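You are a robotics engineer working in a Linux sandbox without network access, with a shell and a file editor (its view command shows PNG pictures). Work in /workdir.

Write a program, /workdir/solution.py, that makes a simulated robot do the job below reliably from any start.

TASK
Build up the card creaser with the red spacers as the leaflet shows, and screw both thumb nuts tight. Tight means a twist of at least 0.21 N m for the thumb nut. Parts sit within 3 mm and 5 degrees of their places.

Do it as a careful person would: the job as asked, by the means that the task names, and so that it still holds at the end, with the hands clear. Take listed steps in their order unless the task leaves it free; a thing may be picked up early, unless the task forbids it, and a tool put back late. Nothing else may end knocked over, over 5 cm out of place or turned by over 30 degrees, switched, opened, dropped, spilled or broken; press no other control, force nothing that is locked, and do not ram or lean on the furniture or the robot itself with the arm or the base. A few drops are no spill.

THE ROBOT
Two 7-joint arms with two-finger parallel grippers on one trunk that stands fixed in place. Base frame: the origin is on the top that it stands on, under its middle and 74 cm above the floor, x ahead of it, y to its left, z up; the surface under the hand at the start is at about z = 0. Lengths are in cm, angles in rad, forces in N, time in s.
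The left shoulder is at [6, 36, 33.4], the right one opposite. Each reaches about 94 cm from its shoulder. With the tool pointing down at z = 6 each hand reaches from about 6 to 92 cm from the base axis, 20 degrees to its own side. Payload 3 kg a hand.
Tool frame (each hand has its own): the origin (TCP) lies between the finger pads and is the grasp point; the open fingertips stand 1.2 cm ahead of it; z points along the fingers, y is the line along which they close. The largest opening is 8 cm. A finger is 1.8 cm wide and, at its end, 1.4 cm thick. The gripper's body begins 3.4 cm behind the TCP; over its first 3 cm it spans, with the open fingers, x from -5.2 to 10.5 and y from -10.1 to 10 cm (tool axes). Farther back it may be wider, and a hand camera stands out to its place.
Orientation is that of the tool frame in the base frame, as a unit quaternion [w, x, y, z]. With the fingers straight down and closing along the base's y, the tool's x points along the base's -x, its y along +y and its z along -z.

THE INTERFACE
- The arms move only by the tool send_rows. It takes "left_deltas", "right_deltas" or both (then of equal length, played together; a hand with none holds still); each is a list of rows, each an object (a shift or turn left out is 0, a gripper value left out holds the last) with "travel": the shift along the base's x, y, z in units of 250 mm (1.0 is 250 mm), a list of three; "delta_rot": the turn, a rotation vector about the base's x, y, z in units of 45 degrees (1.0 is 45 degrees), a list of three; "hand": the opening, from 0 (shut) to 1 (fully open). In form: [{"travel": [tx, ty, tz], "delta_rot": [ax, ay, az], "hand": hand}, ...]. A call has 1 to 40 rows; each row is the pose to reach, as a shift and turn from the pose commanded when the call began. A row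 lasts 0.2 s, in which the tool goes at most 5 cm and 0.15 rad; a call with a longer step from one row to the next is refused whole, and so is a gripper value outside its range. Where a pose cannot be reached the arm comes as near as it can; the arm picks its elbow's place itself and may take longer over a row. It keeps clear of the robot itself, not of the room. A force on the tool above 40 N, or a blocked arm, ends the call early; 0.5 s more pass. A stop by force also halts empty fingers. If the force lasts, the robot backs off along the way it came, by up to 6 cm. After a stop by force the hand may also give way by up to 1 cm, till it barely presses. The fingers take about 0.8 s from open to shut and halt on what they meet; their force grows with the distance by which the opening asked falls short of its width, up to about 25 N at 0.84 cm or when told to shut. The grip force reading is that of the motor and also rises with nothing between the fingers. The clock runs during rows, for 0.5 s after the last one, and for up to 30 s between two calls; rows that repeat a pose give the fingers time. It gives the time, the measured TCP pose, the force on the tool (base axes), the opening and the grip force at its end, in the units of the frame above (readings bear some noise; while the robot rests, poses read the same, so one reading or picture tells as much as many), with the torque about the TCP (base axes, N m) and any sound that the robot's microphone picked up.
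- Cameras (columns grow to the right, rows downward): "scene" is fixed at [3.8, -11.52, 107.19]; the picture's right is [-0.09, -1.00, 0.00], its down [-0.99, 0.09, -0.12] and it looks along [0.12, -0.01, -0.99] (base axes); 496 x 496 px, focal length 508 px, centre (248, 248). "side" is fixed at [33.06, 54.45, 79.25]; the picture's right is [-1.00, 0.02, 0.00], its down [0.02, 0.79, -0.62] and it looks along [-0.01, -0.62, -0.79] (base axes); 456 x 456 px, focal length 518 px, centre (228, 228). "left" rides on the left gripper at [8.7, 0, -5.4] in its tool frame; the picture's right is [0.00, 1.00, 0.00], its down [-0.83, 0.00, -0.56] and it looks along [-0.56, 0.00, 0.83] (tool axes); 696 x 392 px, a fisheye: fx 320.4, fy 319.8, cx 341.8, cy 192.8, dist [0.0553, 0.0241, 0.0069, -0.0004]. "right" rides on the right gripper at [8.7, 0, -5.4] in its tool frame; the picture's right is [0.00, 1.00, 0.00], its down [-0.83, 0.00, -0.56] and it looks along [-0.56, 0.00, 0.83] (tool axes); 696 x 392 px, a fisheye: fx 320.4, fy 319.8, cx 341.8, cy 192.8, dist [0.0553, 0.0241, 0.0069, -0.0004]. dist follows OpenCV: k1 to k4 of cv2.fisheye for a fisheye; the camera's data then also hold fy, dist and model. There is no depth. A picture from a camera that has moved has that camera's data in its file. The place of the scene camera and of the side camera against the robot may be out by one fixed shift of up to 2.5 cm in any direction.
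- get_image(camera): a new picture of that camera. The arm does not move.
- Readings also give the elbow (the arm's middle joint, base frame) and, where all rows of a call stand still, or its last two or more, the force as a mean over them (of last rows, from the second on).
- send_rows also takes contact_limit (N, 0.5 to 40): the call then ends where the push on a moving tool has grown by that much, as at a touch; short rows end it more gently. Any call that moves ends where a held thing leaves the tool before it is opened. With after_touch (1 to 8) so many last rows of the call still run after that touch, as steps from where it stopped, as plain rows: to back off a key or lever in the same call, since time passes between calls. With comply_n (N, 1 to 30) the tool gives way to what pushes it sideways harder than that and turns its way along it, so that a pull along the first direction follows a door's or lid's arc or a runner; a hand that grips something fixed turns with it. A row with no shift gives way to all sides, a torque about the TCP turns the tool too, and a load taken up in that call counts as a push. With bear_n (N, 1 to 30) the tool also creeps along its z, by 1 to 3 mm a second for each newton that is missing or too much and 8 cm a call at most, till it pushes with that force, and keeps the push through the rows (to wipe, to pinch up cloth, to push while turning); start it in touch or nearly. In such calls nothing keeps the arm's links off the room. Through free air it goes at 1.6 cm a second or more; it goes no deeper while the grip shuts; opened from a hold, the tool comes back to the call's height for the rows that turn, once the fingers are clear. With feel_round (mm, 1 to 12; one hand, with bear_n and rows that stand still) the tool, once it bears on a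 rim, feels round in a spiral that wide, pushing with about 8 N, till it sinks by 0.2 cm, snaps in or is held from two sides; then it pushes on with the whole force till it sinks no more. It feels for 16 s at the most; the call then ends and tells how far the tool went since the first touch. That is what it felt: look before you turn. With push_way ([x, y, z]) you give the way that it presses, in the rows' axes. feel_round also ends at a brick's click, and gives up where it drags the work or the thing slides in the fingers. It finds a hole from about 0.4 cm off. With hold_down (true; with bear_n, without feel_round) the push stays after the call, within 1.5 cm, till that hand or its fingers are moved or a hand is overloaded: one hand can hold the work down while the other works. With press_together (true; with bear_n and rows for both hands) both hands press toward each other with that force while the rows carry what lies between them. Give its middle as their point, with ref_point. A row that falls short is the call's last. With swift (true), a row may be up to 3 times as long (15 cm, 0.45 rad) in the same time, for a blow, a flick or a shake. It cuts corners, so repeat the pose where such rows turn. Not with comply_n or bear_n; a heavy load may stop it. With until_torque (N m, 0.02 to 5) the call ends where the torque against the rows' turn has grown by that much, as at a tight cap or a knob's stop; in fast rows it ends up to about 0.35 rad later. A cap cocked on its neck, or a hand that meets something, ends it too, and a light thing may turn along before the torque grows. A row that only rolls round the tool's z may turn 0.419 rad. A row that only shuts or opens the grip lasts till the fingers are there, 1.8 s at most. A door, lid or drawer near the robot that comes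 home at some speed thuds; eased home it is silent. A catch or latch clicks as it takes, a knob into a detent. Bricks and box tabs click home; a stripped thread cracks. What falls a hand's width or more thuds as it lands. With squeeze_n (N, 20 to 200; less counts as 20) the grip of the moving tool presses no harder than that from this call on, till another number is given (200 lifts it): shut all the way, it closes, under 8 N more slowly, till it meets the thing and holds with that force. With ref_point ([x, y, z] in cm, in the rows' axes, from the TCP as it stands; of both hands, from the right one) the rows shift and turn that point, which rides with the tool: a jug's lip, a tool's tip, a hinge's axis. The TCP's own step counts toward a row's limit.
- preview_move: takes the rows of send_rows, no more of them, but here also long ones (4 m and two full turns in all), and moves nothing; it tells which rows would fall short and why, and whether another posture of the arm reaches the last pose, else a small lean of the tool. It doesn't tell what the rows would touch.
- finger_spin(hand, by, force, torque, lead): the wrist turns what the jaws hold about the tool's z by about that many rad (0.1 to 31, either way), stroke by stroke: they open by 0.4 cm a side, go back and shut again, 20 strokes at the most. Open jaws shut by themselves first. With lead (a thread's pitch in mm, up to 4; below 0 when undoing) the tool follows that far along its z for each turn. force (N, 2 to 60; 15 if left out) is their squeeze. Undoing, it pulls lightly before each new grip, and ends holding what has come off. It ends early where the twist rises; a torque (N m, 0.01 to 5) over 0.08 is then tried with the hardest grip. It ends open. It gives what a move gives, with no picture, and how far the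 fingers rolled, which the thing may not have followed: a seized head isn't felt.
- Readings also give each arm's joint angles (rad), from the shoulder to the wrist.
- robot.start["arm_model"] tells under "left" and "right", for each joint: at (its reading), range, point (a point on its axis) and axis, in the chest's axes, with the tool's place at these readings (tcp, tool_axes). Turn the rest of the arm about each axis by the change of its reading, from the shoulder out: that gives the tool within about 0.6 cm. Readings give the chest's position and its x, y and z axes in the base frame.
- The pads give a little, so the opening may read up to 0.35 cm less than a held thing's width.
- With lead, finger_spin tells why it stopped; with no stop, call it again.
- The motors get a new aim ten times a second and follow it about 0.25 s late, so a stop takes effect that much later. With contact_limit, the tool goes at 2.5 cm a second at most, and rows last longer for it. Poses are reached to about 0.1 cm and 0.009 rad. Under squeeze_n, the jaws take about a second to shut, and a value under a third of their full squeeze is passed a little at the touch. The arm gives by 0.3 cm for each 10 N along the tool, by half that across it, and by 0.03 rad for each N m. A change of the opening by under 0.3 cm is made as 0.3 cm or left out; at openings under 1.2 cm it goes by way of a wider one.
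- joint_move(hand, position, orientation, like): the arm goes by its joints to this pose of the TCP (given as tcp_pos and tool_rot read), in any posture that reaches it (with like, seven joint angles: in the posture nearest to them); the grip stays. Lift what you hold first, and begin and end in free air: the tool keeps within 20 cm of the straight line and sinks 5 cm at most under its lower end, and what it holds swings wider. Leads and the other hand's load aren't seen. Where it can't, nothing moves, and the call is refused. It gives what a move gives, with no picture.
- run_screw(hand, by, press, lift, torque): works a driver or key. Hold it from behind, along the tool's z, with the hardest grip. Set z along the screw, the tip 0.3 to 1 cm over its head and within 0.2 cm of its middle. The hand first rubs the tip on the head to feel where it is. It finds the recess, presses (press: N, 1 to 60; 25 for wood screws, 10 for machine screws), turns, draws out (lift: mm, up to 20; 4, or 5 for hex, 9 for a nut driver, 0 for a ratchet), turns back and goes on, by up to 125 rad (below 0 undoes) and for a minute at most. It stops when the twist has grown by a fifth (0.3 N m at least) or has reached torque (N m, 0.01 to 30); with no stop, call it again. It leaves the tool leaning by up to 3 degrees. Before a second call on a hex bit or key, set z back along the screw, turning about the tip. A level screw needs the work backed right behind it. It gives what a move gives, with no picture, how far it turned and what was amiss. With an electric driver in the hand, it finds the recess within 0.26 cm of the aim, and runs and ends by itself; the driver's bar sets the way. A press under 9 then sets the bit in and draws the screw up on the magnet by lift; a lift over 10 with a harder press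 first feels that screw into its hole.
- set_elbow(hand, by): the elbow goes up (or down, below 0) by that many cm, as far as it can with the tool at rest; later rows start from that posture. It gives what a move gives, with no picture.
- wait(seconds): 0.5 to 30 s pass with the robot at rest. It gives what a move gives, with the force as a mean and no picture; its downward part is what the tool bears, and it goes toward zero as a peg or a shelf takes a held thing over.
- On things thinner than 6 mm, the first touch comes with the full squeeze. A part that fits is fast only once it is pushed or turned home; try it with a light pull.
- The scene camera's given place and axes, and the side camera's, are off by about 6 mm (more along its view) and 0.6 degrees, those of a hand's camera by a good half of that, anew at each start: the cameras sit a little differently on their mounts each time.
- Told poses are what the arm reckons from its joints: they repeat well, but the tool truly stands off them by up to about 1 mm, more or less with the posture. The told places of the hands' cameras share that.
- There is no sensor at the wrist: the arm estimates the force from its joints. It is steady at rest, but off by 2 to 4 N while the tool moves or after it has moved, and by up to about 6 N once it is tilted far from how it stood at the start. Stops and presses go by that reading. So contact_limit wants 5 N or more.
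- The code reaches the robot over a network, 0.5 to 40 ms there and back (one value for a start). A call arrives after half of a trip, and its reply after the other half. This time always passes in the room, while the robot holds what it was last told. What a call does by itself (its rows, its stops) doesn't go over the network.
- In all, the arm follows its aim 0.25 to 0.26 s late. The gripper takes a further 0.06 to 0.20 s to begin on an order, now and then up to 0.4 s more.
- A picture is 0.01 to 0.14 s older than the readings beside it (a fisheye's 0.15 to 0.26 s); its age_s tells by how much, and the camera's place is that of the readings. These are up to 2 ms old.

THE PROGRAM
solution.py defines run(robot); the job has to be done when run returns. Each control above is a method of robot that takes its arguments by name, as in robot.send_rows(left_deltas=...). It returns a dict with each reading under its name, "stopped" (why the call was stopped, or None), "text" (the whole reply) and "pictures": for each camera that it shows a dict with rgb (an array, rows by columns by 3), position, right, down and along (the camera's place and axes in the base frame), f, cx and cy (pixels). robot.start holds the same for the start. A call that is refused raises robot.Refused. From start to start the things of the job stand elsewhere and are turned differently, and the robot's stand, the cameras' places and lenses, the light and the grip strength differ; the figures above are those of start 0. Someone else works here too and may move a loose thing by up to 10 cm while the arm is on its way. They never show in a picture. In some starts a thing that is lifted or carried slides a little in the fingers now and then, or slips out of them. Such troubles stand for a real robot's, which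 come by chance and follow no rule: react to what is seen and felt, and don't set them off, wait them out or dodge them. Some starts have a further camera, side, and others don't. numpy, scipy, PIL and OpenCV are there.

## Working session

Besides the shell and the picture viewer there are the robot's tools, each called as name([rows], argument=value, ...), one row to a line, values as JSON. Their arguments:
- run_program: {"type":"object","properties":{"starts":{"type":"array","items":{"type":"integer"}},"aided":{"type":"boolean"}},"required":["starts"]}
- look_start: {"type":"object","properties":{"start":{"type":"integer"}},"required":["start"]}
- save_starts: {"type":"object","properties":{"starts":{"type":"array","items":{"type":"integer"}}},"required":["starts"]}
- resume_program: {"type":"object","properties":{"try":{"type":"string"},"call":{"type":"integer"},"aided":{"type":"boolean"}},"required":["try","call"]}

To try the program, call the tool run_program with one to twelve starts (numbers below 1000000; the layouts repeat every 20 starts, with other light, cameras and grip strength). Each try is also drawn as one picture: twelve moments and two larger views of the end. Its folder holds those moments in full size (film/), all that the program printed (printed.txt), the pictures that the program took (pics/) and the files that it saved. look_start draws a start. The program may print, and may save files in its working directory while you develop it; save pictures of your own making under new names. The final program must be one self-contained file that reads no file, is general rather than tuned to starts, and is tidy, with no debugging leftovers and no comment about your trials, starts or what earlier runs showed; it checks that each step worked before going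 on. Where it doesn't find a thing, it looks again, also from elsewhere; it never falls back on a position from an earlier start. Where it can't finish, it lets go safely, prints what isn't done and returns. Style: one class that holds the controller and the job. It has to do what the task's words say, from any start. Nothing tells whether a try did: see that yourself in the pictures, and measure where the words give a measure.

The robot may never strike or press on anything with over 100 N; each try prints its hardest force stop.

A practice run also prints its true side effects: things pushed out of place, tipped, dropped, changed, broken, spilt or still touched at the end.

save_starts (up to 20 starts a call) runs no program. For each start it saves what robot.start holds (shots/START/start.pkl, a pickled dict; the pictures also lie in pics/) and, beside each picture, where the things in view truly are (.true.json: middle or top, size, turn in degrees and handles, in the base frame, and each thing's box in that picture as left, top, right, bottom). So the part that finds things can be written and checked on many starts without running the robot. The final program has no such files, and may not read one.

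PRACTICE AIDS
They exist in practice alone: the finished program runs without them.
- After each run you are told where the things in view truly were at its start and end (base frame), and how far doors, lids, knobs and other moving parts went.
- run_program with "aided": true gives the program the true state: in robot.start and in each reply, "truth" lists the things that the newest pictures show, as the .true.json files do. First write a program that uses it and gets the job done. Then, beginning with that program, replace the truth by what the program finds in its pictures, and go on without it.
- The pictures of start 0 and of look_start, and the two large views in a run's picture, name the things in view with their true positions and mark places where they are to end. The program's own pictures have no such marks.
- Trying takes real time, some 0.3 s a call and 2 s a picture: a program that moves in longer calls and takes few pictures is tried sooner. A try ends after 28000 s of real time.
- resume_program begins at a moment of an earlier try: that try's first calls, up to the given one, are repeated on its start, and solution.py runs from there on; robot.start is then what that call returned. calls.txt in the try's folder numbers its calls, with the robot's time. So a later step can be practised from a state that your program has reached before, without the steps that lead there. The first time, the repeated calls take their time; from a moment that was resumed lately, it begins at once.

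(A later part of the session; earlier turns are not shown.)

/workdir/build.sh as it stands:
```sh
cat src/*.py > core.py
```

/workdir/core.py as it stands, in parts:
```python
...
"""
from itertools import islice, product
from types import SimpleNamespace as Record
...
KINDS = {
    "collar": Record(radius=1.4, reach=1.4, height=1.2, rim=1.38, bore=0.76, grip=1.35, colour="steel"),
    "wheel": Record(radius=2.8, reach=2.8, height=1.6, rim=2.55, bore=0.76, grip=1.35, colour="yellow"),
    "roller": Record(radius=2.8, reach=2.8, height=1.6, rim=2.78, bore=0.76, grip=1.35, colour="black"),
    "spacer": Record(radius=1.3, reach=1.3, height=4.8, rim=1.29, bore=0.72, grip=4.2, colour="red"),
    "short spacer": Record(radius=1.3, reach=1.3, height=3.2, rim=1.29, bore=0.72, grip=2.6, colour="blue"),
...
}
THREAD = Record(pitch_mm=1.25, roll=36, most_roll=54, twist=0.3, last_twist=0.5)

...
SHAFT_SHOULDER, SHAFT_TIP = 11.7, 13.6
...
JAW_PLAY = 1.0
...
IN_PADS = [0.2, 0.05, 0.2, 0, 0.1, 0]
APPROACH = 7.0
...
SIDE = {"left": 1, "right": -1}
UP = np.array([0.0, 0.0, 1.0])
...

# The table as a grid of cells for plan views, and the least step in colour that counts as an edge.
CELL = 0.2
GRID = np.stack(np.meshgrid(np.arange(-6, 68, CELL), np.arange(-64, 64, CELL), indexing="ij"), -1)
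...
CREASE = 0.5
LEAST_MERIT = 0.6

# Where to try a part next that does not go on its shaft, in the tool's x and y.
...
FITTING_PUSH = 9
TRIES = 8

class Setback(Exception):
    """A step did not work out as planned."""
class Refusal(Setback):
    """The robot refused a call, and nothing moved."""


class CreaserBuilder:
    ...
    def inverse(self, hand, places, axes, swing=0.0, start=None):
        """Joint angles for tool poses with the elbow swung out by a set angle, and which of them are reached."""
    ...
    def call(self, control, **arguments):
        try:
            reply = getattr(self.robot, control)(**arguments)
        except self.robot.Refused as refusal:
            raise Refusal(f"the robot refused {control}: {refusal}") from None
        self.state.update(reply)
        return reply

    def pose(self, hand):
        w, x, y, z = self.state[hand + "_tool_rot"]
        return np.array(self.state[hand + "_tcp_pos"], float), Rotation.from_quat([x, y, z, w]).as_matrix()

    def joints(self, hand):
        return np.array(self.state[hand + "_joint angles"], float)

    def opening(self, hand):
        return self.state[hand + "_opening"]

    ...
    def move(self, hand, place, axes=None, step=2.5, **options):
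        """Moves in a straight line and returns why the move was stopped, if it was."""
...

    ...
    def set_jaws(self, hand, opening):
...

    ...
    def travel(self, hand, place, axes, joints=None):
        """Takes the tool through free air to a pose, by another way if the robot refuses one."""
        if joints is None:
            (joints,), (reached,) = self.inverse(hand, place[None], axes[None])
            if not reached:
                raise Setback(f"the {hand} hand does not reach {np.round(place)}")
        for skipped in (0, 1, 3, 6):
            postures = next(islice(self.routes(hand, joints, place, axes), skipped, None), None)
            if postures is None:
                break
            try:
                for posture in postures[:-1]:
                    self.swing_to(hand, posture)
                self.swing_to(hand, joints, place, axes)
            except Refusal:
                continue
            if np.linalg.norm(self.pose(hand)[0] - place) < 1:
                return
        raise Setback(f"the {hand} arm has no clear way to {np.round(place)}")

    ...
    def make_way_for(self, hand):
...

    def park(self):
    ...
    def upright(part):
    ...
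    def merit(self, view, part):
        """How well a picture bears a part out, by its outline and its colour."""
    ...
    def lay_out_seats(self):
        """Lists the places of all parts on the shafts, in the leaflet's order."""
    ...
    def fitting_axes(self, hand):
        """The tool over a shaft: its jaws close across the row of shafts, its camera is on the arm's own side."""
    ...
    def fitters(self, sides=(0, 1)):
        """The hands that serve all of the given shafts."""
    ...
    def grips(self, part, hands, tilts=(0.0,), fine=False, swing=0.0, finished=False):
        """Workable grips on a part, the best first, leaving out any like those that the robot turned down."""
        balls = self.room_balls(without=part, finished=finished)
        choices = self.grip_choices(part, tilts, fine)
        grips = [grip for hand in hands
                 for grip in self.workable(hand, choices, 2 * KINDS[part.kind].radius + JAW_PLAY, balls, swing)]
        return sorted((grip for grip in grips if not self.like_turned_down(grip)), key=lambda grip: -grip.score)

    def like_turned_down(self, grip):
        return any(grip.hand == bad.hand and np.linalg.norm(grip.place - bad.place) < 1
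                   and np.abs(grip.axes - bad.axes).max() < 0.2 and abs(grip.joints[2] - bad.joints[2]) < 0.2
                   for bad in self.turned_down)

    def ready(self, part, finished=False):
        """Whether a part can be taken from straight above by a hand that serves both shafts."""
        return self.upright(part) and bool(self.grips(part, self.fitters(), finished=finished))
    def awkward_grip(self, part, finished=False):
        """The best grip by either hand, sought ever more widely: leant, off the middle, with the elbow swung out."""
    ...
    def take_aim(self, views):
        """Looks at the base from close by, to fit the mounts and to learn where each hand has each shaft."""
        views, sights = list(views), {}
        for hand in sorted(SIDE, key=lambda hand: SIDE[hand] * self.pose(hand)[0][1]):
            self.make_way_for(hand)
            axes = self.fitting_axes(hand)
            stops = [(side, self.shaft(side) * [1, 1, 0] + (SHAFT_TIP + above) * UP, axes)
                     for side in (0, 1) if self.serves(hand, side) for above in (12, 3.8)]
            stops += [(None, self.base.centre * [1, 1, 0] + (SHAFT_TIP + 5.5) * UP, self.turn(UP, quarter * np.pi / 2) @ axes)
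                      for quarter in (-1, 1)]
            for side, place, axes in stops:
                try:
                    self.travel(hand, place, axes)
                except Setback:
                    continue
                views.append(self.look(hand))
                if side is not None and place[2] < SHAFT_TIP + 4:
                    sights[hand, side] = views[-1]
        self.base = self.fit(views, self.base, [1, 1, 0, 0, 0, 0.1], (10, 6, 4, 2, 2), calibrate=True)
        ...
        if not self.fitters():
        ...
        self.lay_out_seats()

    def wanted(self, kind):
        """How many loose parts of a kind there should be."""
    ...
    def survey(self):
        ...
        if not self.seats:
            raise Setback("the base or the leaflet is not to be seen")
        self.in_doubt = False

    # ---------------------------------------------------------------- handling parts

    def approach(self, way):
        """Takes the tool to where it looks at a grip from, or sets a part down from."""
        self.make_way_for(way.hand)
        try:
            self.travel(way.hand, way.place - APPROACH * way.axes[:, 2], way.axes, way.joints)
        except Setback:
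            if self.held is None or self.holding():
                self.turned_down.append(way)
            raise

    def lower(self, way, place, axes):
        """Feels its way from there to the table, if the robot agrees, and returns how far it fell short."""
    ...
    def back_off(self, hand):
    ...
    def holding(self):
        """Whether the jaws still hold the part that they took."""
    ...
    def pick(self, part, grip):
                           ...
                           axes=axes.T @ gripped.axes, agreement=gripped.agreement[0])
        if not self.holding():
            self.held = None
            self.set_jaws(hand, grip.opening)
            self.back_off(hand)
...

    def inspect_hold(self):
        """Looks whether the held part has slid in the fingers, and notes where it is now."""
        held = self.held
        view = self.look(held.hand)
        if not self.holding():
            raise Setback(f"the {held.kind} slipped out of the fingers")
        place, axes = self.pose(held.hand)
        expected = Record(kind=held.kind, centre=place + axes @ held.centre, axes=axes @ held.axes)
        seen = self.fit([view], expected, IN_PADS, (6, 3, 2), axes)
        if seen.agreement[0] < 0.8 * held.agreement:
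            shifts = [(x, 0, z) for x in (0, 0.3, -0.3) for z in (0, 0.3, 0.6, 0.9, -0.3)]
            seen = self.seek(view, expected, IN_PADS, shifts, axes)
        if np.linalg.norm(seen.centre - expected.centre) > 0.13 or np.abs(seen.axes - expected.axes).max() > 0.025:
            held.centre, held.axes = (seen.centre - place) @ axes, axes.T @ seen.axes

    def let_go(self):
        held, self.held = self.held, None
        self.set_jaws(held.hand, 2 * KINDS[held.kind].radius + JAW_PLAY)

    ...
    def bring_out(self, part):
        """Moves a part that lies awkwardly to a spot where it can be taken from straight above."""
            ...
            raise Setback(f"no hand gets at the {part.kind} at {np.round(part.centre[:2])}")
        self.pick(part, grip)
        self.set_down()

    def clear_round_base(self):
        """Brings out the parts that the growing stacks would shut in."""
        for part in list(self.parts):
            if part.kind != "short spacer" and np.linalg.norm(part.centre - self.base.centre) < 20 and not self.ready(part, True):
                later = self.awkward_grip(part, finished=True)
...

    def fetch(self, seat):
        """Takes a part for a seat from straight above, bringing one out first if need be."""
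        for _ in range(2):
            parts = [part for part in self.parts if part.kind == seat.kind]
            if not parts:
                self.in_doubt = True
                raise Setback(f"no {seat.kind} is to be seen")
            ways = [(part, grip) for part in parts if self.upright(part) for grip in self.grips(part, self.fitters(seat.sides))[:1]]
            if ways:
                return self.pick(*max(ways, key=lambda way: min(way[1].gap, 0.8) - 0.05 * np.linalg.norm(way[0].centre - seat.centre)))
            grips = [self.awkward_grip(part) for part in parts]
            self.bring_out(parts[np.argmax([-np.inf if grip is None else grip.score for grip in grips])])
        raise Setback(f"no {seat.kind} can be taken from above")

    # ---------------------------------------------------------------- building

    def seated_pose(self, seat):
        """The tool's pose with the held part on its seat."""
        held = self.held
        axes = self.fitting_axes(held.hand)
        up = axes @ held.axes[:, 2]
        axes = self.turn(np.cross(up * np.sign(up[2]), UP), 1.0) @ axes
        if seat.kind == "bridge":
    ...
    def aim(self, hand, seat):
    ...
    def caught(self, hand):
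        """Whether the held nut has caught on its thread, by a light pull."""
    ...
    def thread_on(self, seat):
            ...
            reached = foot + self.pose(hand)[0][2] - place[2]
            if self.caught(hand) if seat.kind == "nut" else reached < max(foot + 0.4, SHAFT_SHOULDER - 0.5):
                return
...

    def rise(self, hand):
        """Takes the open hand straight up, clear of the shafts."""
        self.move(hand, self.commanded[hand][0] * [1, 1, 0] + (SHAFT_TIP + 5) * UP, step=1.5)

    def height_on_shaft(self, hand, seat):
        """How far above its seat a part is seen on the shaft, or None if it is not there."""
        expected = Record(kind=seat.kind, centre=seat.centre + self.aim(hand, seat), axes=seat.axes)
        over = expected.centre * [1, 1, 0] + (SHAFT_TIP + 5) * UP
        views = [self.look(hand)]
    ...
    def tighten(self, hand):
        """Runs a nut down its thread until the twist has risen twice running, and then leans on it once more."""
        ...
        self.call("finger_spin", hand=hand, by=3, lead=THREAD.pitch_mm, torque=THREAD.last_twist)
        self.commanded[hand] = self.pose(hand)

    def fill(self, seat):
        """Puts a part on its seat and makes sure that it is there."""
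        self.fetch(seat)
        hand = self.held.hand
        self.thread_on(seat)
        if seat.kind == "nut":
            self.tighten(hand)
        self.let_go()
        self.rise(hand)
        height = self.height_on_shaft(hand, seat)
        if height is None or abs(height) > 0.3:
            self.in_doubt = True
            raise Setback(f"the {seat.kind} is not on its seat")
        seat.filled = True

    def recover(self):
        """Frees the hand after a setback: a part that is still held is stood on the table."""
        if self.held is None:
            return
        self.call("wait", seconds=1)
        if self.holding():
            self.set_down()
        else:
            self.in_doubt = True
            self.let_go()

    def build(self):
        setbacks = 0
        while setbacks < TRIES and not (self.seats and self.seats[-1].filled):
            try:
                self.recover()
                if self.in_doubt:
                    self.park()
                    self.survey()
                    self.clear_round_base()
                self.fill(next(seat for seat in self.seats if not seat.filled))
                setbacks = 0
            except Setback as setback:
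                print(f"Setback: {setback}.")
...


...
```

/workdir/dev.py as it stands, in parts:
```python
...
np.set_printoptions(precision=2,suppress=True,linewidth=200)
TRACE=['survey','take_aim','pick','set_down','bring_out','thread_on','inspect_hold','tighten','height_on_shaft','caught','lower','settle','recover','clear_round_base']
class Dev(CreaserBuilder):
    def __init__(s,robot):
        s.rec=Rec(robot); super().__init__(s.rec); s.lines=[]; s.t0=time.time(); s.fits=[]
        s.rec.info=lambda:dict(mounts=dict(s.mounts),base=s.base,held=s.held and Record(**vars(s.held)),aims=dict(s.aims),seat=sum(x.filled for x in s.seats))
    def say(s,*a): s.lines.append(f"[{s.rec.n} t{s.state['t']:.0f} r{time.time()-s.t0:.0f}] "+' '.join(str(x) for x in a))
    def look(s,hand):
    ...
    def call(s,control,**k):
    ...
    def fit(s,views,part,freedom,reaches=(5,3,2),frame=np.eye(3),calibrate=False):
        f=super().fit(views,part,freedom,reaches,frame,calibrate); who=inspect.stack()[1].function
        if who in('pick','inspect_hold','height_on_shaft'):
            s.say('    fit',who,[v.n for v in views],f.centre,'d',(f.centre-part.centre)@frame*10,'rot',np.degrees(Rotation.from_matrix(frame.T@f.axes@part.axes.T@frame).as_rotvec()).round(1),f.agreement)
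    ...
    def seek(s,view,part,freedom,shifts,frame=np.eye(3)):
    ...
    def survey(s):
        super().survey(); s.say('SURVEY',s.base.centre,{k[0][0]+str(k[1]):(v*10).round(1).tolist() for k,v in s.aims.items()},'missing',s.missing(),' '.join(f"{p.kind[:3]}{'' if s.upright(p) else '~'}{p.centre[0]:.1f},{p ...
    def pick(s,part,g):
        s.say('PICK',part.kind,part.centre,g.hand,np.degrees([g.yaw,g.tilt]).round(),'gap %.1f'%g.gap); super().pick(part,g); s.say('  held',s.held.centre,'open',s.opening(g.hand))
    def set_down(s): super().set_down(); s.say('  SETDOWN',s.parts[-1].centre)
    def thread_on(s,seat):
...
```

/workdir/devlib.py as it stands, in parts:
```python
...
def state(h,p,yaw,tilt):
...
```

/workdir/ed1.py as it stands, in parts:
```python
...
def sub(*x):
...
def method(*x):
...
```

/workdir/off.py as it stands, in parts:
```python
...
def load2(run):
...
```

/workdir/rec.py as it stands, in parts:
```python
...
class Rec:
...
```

```bash
cd /workdir; cat > ed3.py <<'E'
from ed1 import *
sub('''        self.state.update(reply)
        return reply
''','''        self.state.update(reply)
        if self.held is not None and "left the tool" in (reply.get("stopped") or ""):
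            self.commanded[self.held.hand] = self.pose(self.held.hand)
            raise self.loss()
        return reply

    def loss(self):
        """Notes that the held part is gone."""
        held, self.held, self.in_doubt = self.held, None, True
        return Setback(f"the {held.kind} slipped out of the fingers")
''')
sub('''            stops += [(None, self.base.centre * [1, 1, 0] + (SHAFT_TIP + 5.5) * UP, self.turn(UP, quarter * np.pi / 2) @ axes)
                      for quarter in (-1, 1)]
''','''            for turned in self.turn(UP, np.radians([-90, 0, 90])) @ axes:
                places = self.base.centre * [1, 1, 0] + (SHAFT_TIP + 5.5) * UP + VIEW_SHIFTS @ turned[:, :2].T
                reached = self.inverse(hand, places, np.array([turned] * len(places)))[1]
                stops += [(None, place, turned) for place in places[reached][:1]]
''')
sub('''
# The table as a grid''','''# Places of the tool beside the base, in its own x and y, from which its camera still has the base in view.
VIEW_SHIFTS = np.array([(0, 0), (6, 0), (0, 6), (0, -6), (6, 6), (6, -6), (12, 0), (6, 12), (6, -12)])

# The table as a grid''')
method('like_turned_down','''
    def like_turned_down(self, grip):
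        """Whether this grip failed before, or two others by the same arm in the same lean."""
        alike = [bad for bad in self.turned_down if grip.hand == bad.hand and np.linalg.norm(grip.place - bad.place) < 1.5
                 and abs(grip.tilt - bad.tilt) < 0.1 and abs(grip.joints[2] - bad.joints[2]) < 0.2]
        return len(alike) > 1 or any(np.abs(grip.axes - bad.axes).max() < 0.4 for bad in alike)
''')
method('approach','''
    def approach(self, way):
        """Takes the tool to where it looks at a grip from, or sets a part down from."""
        self.make_way_for(way.hand)
        try:
            self.travel(way.hand, way.place - APPROACH * way.axes[:, 2], way.axes, way.joints)
        except Refusal:
            self.turned_down.append(way)
            raise
''')
sub('raise Setback(f"the {hand} arm has no clear way to','raise Refusal(f"the {hand} arm has no clear way to')
sub('"""The robot refused a call, and nothing moved."""','"""A move cannot be made."""')
method('holding','''
    def check_hold(self):
        """Makes sure that the jaws still stand at the width of the part that they took."""
        if abs(self.opening(self.held.hand) - 2 * KINDS[self.held.kind].radius) > 0.5:
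            raise self.loss()
''')
method('pick','''
    def take(self, part, grip):
        """Closes the jaws on a part and notes how it sits between them."""
        hand = grip.hand
        yaw = 0.1 if part.kind == "bridge" or not self.upright(part) else 0
        self.set_jaws(hand, grip.opening)
        self.approach(grip)
        far = self.look(hand)
        seen = self.seek(far, part, [0.3, 0.3, 0, 0, 0, yaw], [(x, y, 0) for x in (0, 0.5, -0.5) for y in (0, 0.5, -0.5)])
        if seen.merit < 0.45:
            self.in_doubt = True
            self.turned_down.append(grip)
            raise Setback(f"the {part.kind} is no longer where it was")
        turn = seen.axes @ part.axes.T
        short = self.lower(grip, seen.centre + turn @ (grip.place - part.centre), turn @ grip.axes)
        self.in_doubt = True
        near = self.look(hand)
        seen = self.fit([far, near], seen, [0.2, 0.2, 0.1, 0, 0, yaw], (6, 3, 2))
        if short > 0.25 or self.fit([near], seen, [0.2, 0.2, 0.2, 0, 0, yaw], (6, 3, 2)).agreement[0] < 0.4:
            self.turned_down.append(grip)
            self.back_off(hand)
            raise Setback(f"the {part.kind} is not between the fingers")
        self.set_jaws(hand, 0)
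        view = self.look(hand)
        if abs(self.opening(hand) - 2 * KINDS[part.kind].radius) > 0.5:
            self.turned_down.append(grip)
            self.set_jaws(hand, grip.opening)
            self.back_off(hand)
            raise Setback(f"the jaws did not close on the {part.kind}")
        place, axes = self.pose(hand)
        seen.centre = seen.centre - axes[:, 1] * ((seen.centre - place) @ axes[:, 1])
        gripped = self.fit([view], seen, [0.1, 0.1, 0, 0, 0, yaw], (6, 3, 2))
        self.held = Record(kind=part.kind, hand=hand, centre=((seen.centre + gripped.centre) / 2 - place) @ axes,
                           axes=axes.T @ gripped.axes, agreement=gripped.agreement[0])
        self.parts = [other for other in self.parts if other is not part]
        self.in_doubt = False
''')
method('inspect_hold','''
    def inspect_hold(self):
        """Looks whether the held part has slid in the fingers, and notes where it is now."""
        held = self.held
        view = self.look(held.hand)
        self.check_hold()
        place, axes = self.pose(held.hand)
        expected = Record(kind=held.kind, centre=place + axes @ held.centre, axes=axes @ held.axes)

        def moved(seen):
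            return np.linalg.norm(seen.centre - expected.centre) > 0.2 or np.abs(seen.axes - expected.axes).max() > 0.025

        seen = self.fit([view], expected, [0, 0.05, 0.2, 0, 0.1, 0], (6, 3, 2), axes)
        if moved(seen) or abs((seen.centre - expected.centre) @ axes[:, 2]) > 0.08 or seen.agreement[0] < 0.8 * held.agreement:
            shifts = [(x, 0, z) for x in (0, 0.35, -0.35) for z in (0, 0.3, 0.6, 0.9, -0.3)]
            seen = self.seek(view, expected, IN_PADS, shifts, axes)
            held.centre, held.axes = (seen.centre - place) @ axes, axes.T @ seen.axes
''')
sub('''        if not self.holding():
            raise Setback(f"the {moved.kind} slipped out of the fingers")
''','''        self.check_hold()
''')
sub('''        self.pick(part, grip)
        self.set_down()''','''        self.take(part, grip)
        self.back_off(grip.hand)
        self.set_down()''')
method('fetch','''
    def fetch(self, seat):
        """Takes hold of a part for a seat from straight above, bringing one out first if need be."""
        for _ in range(2):
            parts = [part for part in self.parts if part.kind == seat.kind]
            parts = [part for part in parts if self.over(part, seat)] or parts
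            if not parts:
                self.in_doubt = True
                raise Setback(f"no {seat.kind} is to be seen")
            ways = [(part, grip) for part in parts if self.upright(part) for grip in self.grips(part, self.fitters(seat.sides))[:1]]
            if ways:
                part, grip = max(ways, key=lambda way: min(way[1].gap, 0.8) - 0.05 * np.linalg.norm(way[0].centre - seat.centre))
                self.take(part, grip)
                return part
            grips = [self.awkward_grip(part) for part in parts]
            self.bring_out(parts[np.argmax([-np.inf if grip is None else grip.score for grip in grips])])
        raise Setback(f"no {seat.kind} can be taken from above")

    @staticmethod
    def over(part, seat):
        return np.linalg.norm((part.centre - seat.centre)[:2]) < 0.6
''')
method('caught','''
    def start_thread(self, hand):
        """Turns the held nut a little while bearing on the stud, and tells by a light pull whether it has caught."""
        rows = [{"delta_rot": [0, 0, -k / 8]} for k in range(1, 9)]
        self.call("send_rows", **{hand + "_deltas": rows}, bear_n=4)
        self.commanded[hand] = self.pose(hand)
        return self.move(hand, self.pose(hand)[0] + 0.6 * UP, step=0.06, contact_limit=7) is not None
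''')
sub('''            if not self.holding():
                raise Setback(f"the {seat.kind} slipped out of the fingers")
''','''            self.check_hold()
''')
sub('if self.caught(hand) if seat.kind','if self.start_thread(hand) if seat.kind')
method('height_on_shaft','''
    def inspect_seat(self, hand, seat):
        """Looks at a seat from two sides, and gives the part that is on it or is stuck above it, if there is one."""
        expected = seat.centre + self.aim(hand, seat)
        self.make_way_for(hand)
        views = []
        for axes in self.turn(UP, SIDE[hand] * np.radians([0, -90, 90])) @ self.fitting_axes(hand):
            if len(views) < 2:
                with suppress(Refusal):
                    self.travel(hand, expected * [1, 1, 0] + (SHAFT_TIP + 5) * UP, axes)
                    views.append(self.look(hand))
        if not views:
            raise Setback(f"the seat of the {seat.kind} cannot be looked at")
        foot = seat.centre[2] - KINDS[seat.kind].height / 2
        guesses = [Record(kind=seat.kind, centre=expected + lift * UP, axes=seat.axes)
                   for lift in (0, 0.4, SHAFT_SHOULDER - foot, SHAFT_TIP - foot) if lift >= 0]
        fits = [self.fit(views, guess, [0.1, 0.1, 0.2, 0, 0, 0], (6, 3, 2)) for guess in guesses]
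        for part in fits:
            part.merit = np.mean([self.merit(view, part) for view in views])
            part.seated = abs(part.centre[2] - expected[2]) < 0.4
        best = max(fits, key=lambda part: part.merit + 0.1 * part.seated)
        return best if best.merit > SEAT_MERIT else None
''')
sub('LEAST_MERIT = 0.6','LEAST_MERIT = 0.6\nSEAT_MERIT = 0.4')
sub('from itertools import','from contextlib import suppress\nfrom itertools import')
sub('''        self.commanded[hand] = self.pose(hand)

    def fill(''','''        self.commanded[hand] = self.pose(hand)

    def fill(''')
method('fill','''
    def fill(self, seat):
        """Puts a part on its seat and makes sure that it is there."""
        part = self.fetch(seat)
        hand = self.held.hand
        if not (seat.kind == "nut" and self.over(part, seat) and self.start_thread(hand)):
            self.back_off(hand)
            self.thread_on(seat)
        self.in_doubt = True
        if seat.kind == "nut":
            self.held = None
            self.tighten(hand)
        self.held = None
        self.set_jaws(hand, max(self.opening(hand), 2 * KINDS[seat.kind].radius + JAW_PLAY))
        self.rise(hand)
        part = self.inspect_seat(hand, seat)
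        if part is None or not part.seated:
            raise Setback(f"the {seat.kind} is not on its seat")
        seat.filled, self.in_doubt = True, False

    def next_seat(self):
        return next((seat for seat in self.seats if not seat.filled), None)

    def take_stock(self):
        """Finds out how things stand, at the start and after a setback: on the table, and on the next seat."""
        started = bool(self.seats)
        self.park()
        self.survey()
        seat = self.next_seat()
        if started and sum(part.kind == seat.kind for part in self.parts) < self.wanted(seat.kind):
            part = self.inspect_seat(self.fitters(seat.sides)[0], seat)
            if part is not None and part.seated and seat.kind != "nut":
                seat.filled = True
            elif part is not None:
                self.parts.append(part)
        self.in_doubt = False
        self.clear_round_base()
''')
method('rise','''
    def rise(self, hand):
        """Takes the open hand straight up, clear of the shafts, and raises the elbow if it has swung out."""
        self.move(hand, self.commanded[hand][0] * [1, 1, 0] + (SHAFT_TIP + 5) * UP, step=1.5)
        if abs(self.joints(hand)[2]) > 0.4:
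            with suppress(Refusal):
                self.call("set_elbow", hand=hand, by=20)
''')
method('recover','''
    def recover(self):
        """Frees the hand after a setback: a part that is still held is stood on the table."""
        if self.held is not None:
            self.set_down()
''')
sub('''                    self.park()
                    self.survey()
                    self.clear_round_base()
                self.fill(next(seat for seat in self.seats if not seat.filled))
''','''                    self.take_stock()
                self.fill(self.next_seat())
''')
sub('''is not to be seen")
        self.in_doubt = False
''','''is not to be seen")
''')
sub('''            if part.kind != "short spacer" and np.linalg.norm(part.centre - self.base.centre) < 20 and not self.ready(part, True):''',
'''            near = np.linalg.norm(part.centre - self.base.centre) < 20 and not self.over(part, self.next_seat())
            if near and part.kind != "short spacer" and not self.ready(part, finished=True):''')
sub('roll=36, most_roll=54, twist=0.3, last_twist=0.5','roll=36, most_roll=54, twist=0.3, last_twist=0.4')
sub('TRIES = 8','TRIES = 12')
s=open('dev.py').read()
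s=s.replace("who in('pick','inspect_hold','height_on_shaft')","who in('take','inspect_hold')")
s=s.replace("def pick(s,part,g)","def take(s,part,g)").replace("super().pick(part,g)","super().take(part,g)")
s=s.replace("    def set_down(s):","""    def inspect_seat(s,hand,seat):
        p=super().inspect_seat(hand,seat); s.say('  SEAT',seat.kind,p and (((p.centre-seat.centre)*10).round(1).tolist(),p.agreement.round(2).tolist(),round(float(p.merit),2))); return p
    def set_down(s):""")
s=s.replace("seat=sum(x.filled for x in s.seats))","seat=sum(x.filled for x in s.seats),snap=pickle.dumps({k:v for k,v in vars(s).items() if k in('mounts','parts','base','leaflet','seats','aims','held','turned_down','in_doubt','commanded')}))")
s=s.replace("s.rec=Rec(robot); super().__init__(s.rec)","s.rec=Rec(robot); s.lines=[]; super().__init__(s.rec)")
open('dev.py','w').write(s)
E
python ed3.py && sh build.sh && grep -n "holding\|\.pick(" core.py; cat > t22.py <<'E'
from off import *
import sys
R={}
for run in sorted(glob.glob('runs/020*')):
    b,V=load2(run); b.lay_out_seats()
    for k,(v,w) in enumerate(zip(V,V[1:])):
        if not(v.tag==w.tag=='height_on_shaft'): continue
        n=v.st['info']['seat']; b.aims=v.st['info']['aims']; seat=b.seats[n]
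        for lab,st in [('true',seat)]+[('false',s) for s in b.seats[n+1:] if set(s.sides)&set(seat.sides) and all((v.hand,x) in b.aims for x in s.sides)][:1]:
            e=st.centre+b.aim(v.hand,st); foot=st.centre[2]-KINDS[st.kind].height/2
            for lift in (0,.4,SHAFT_SHOULDER-foot,SHAFT_TIP-foot):
                if lift<0: continue
                f=b.fit([v,w],Record(kind=st.kind,centre=e+lift*UP,axes=st.axes),[.1,.1,.2,0,0,0],(6,3,2)); m=np.mean([b.merit(x,f) for x in(v,w)]); seated=abs(f.centre[2]-e[2])<.4
                if lab=='true' and lift and seated: continue
                R.setdefault((st.kind,lab,bool(seated)),[]).append(round(float(m),2))
for k in sorted(R): print(k,len(R[k]),sorted(R[k])[:4] if k[1:]==('true',True) else sorted(R[k])[-4:])
E
export OMP_NUM_THREADS=1; python t22.py
```

```text
('bridge', 'false', False) 16 [0.0, 0.0, 0.0, 0.0]
('bridge', 'false', True) 8 [0.0, 0.0, 0.0, 0.0]
('bridge', 'true', False) 4 [0.11, 0.12, 0.13, 0.13]
('bridge', 'true', True) 4 [0.56, 0.65, 0.68, 0.71]
('collar', 'false', False) 33 [0.21, 0.22, 0.22, 0.23]
('collar', 'false', True) 11 [0.15, 0.16, 0.17, 0.19]
('collar', 'true', False) 43 [0.36, 0.37, 0.4, 0.41]
('collar', 'true', True) 21 [0.47, 0.52, 0.52, 0.54]
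('nut', 'false', False) 6 [0.0, 0.0, 0.14, 0.16]
('nut', 'false', True) 9 [0.0, 0.0, 0.0, 0.11]
('nut', 'true', False) 6 [0.13, 0.14, 0.15, 0.17]
('nut', 'true', True) 6 [0.67, 0.73, 0.75, 0.82]
('roller', 'false', False) 35 [0.02, 0.02, 0.03, 0.04]
('roller', 'false', True) 13 [0.03, 0.03, 0.04, 0.04]
('roller', 'true', False) 22 [0.08, 0.08, 0.09, 0.1]
('roller', 'true', True) 11 [0.46, 0.49, 0.56, 0.59]
('spacer', 'false', False) 34 [0.0, 0.01, 0.02, 0.03]
('spacer', 'false', True) 14 [0.0, 0.0, 0.0, 0.0]
('spacer', 'true', False) 24 [0.0, 0.0, 0.0, 0.01]
('spacer', 'true', True) 12 [0.45, 0.48, 0.55, 0.57]
('wheel', 'false', False) 33 [0.01, 0.01, 0.02, 0.02]
('wheel', 'false', True) 15 [0.01, 0.01, 0.02, 0.02]
('wheel', 'true', False) 24 [0.07, 0.07, 0.08, 0.08]
('wheel', 'true', True) 12 [0.64, 0.67, 0.68, 0.71]
```

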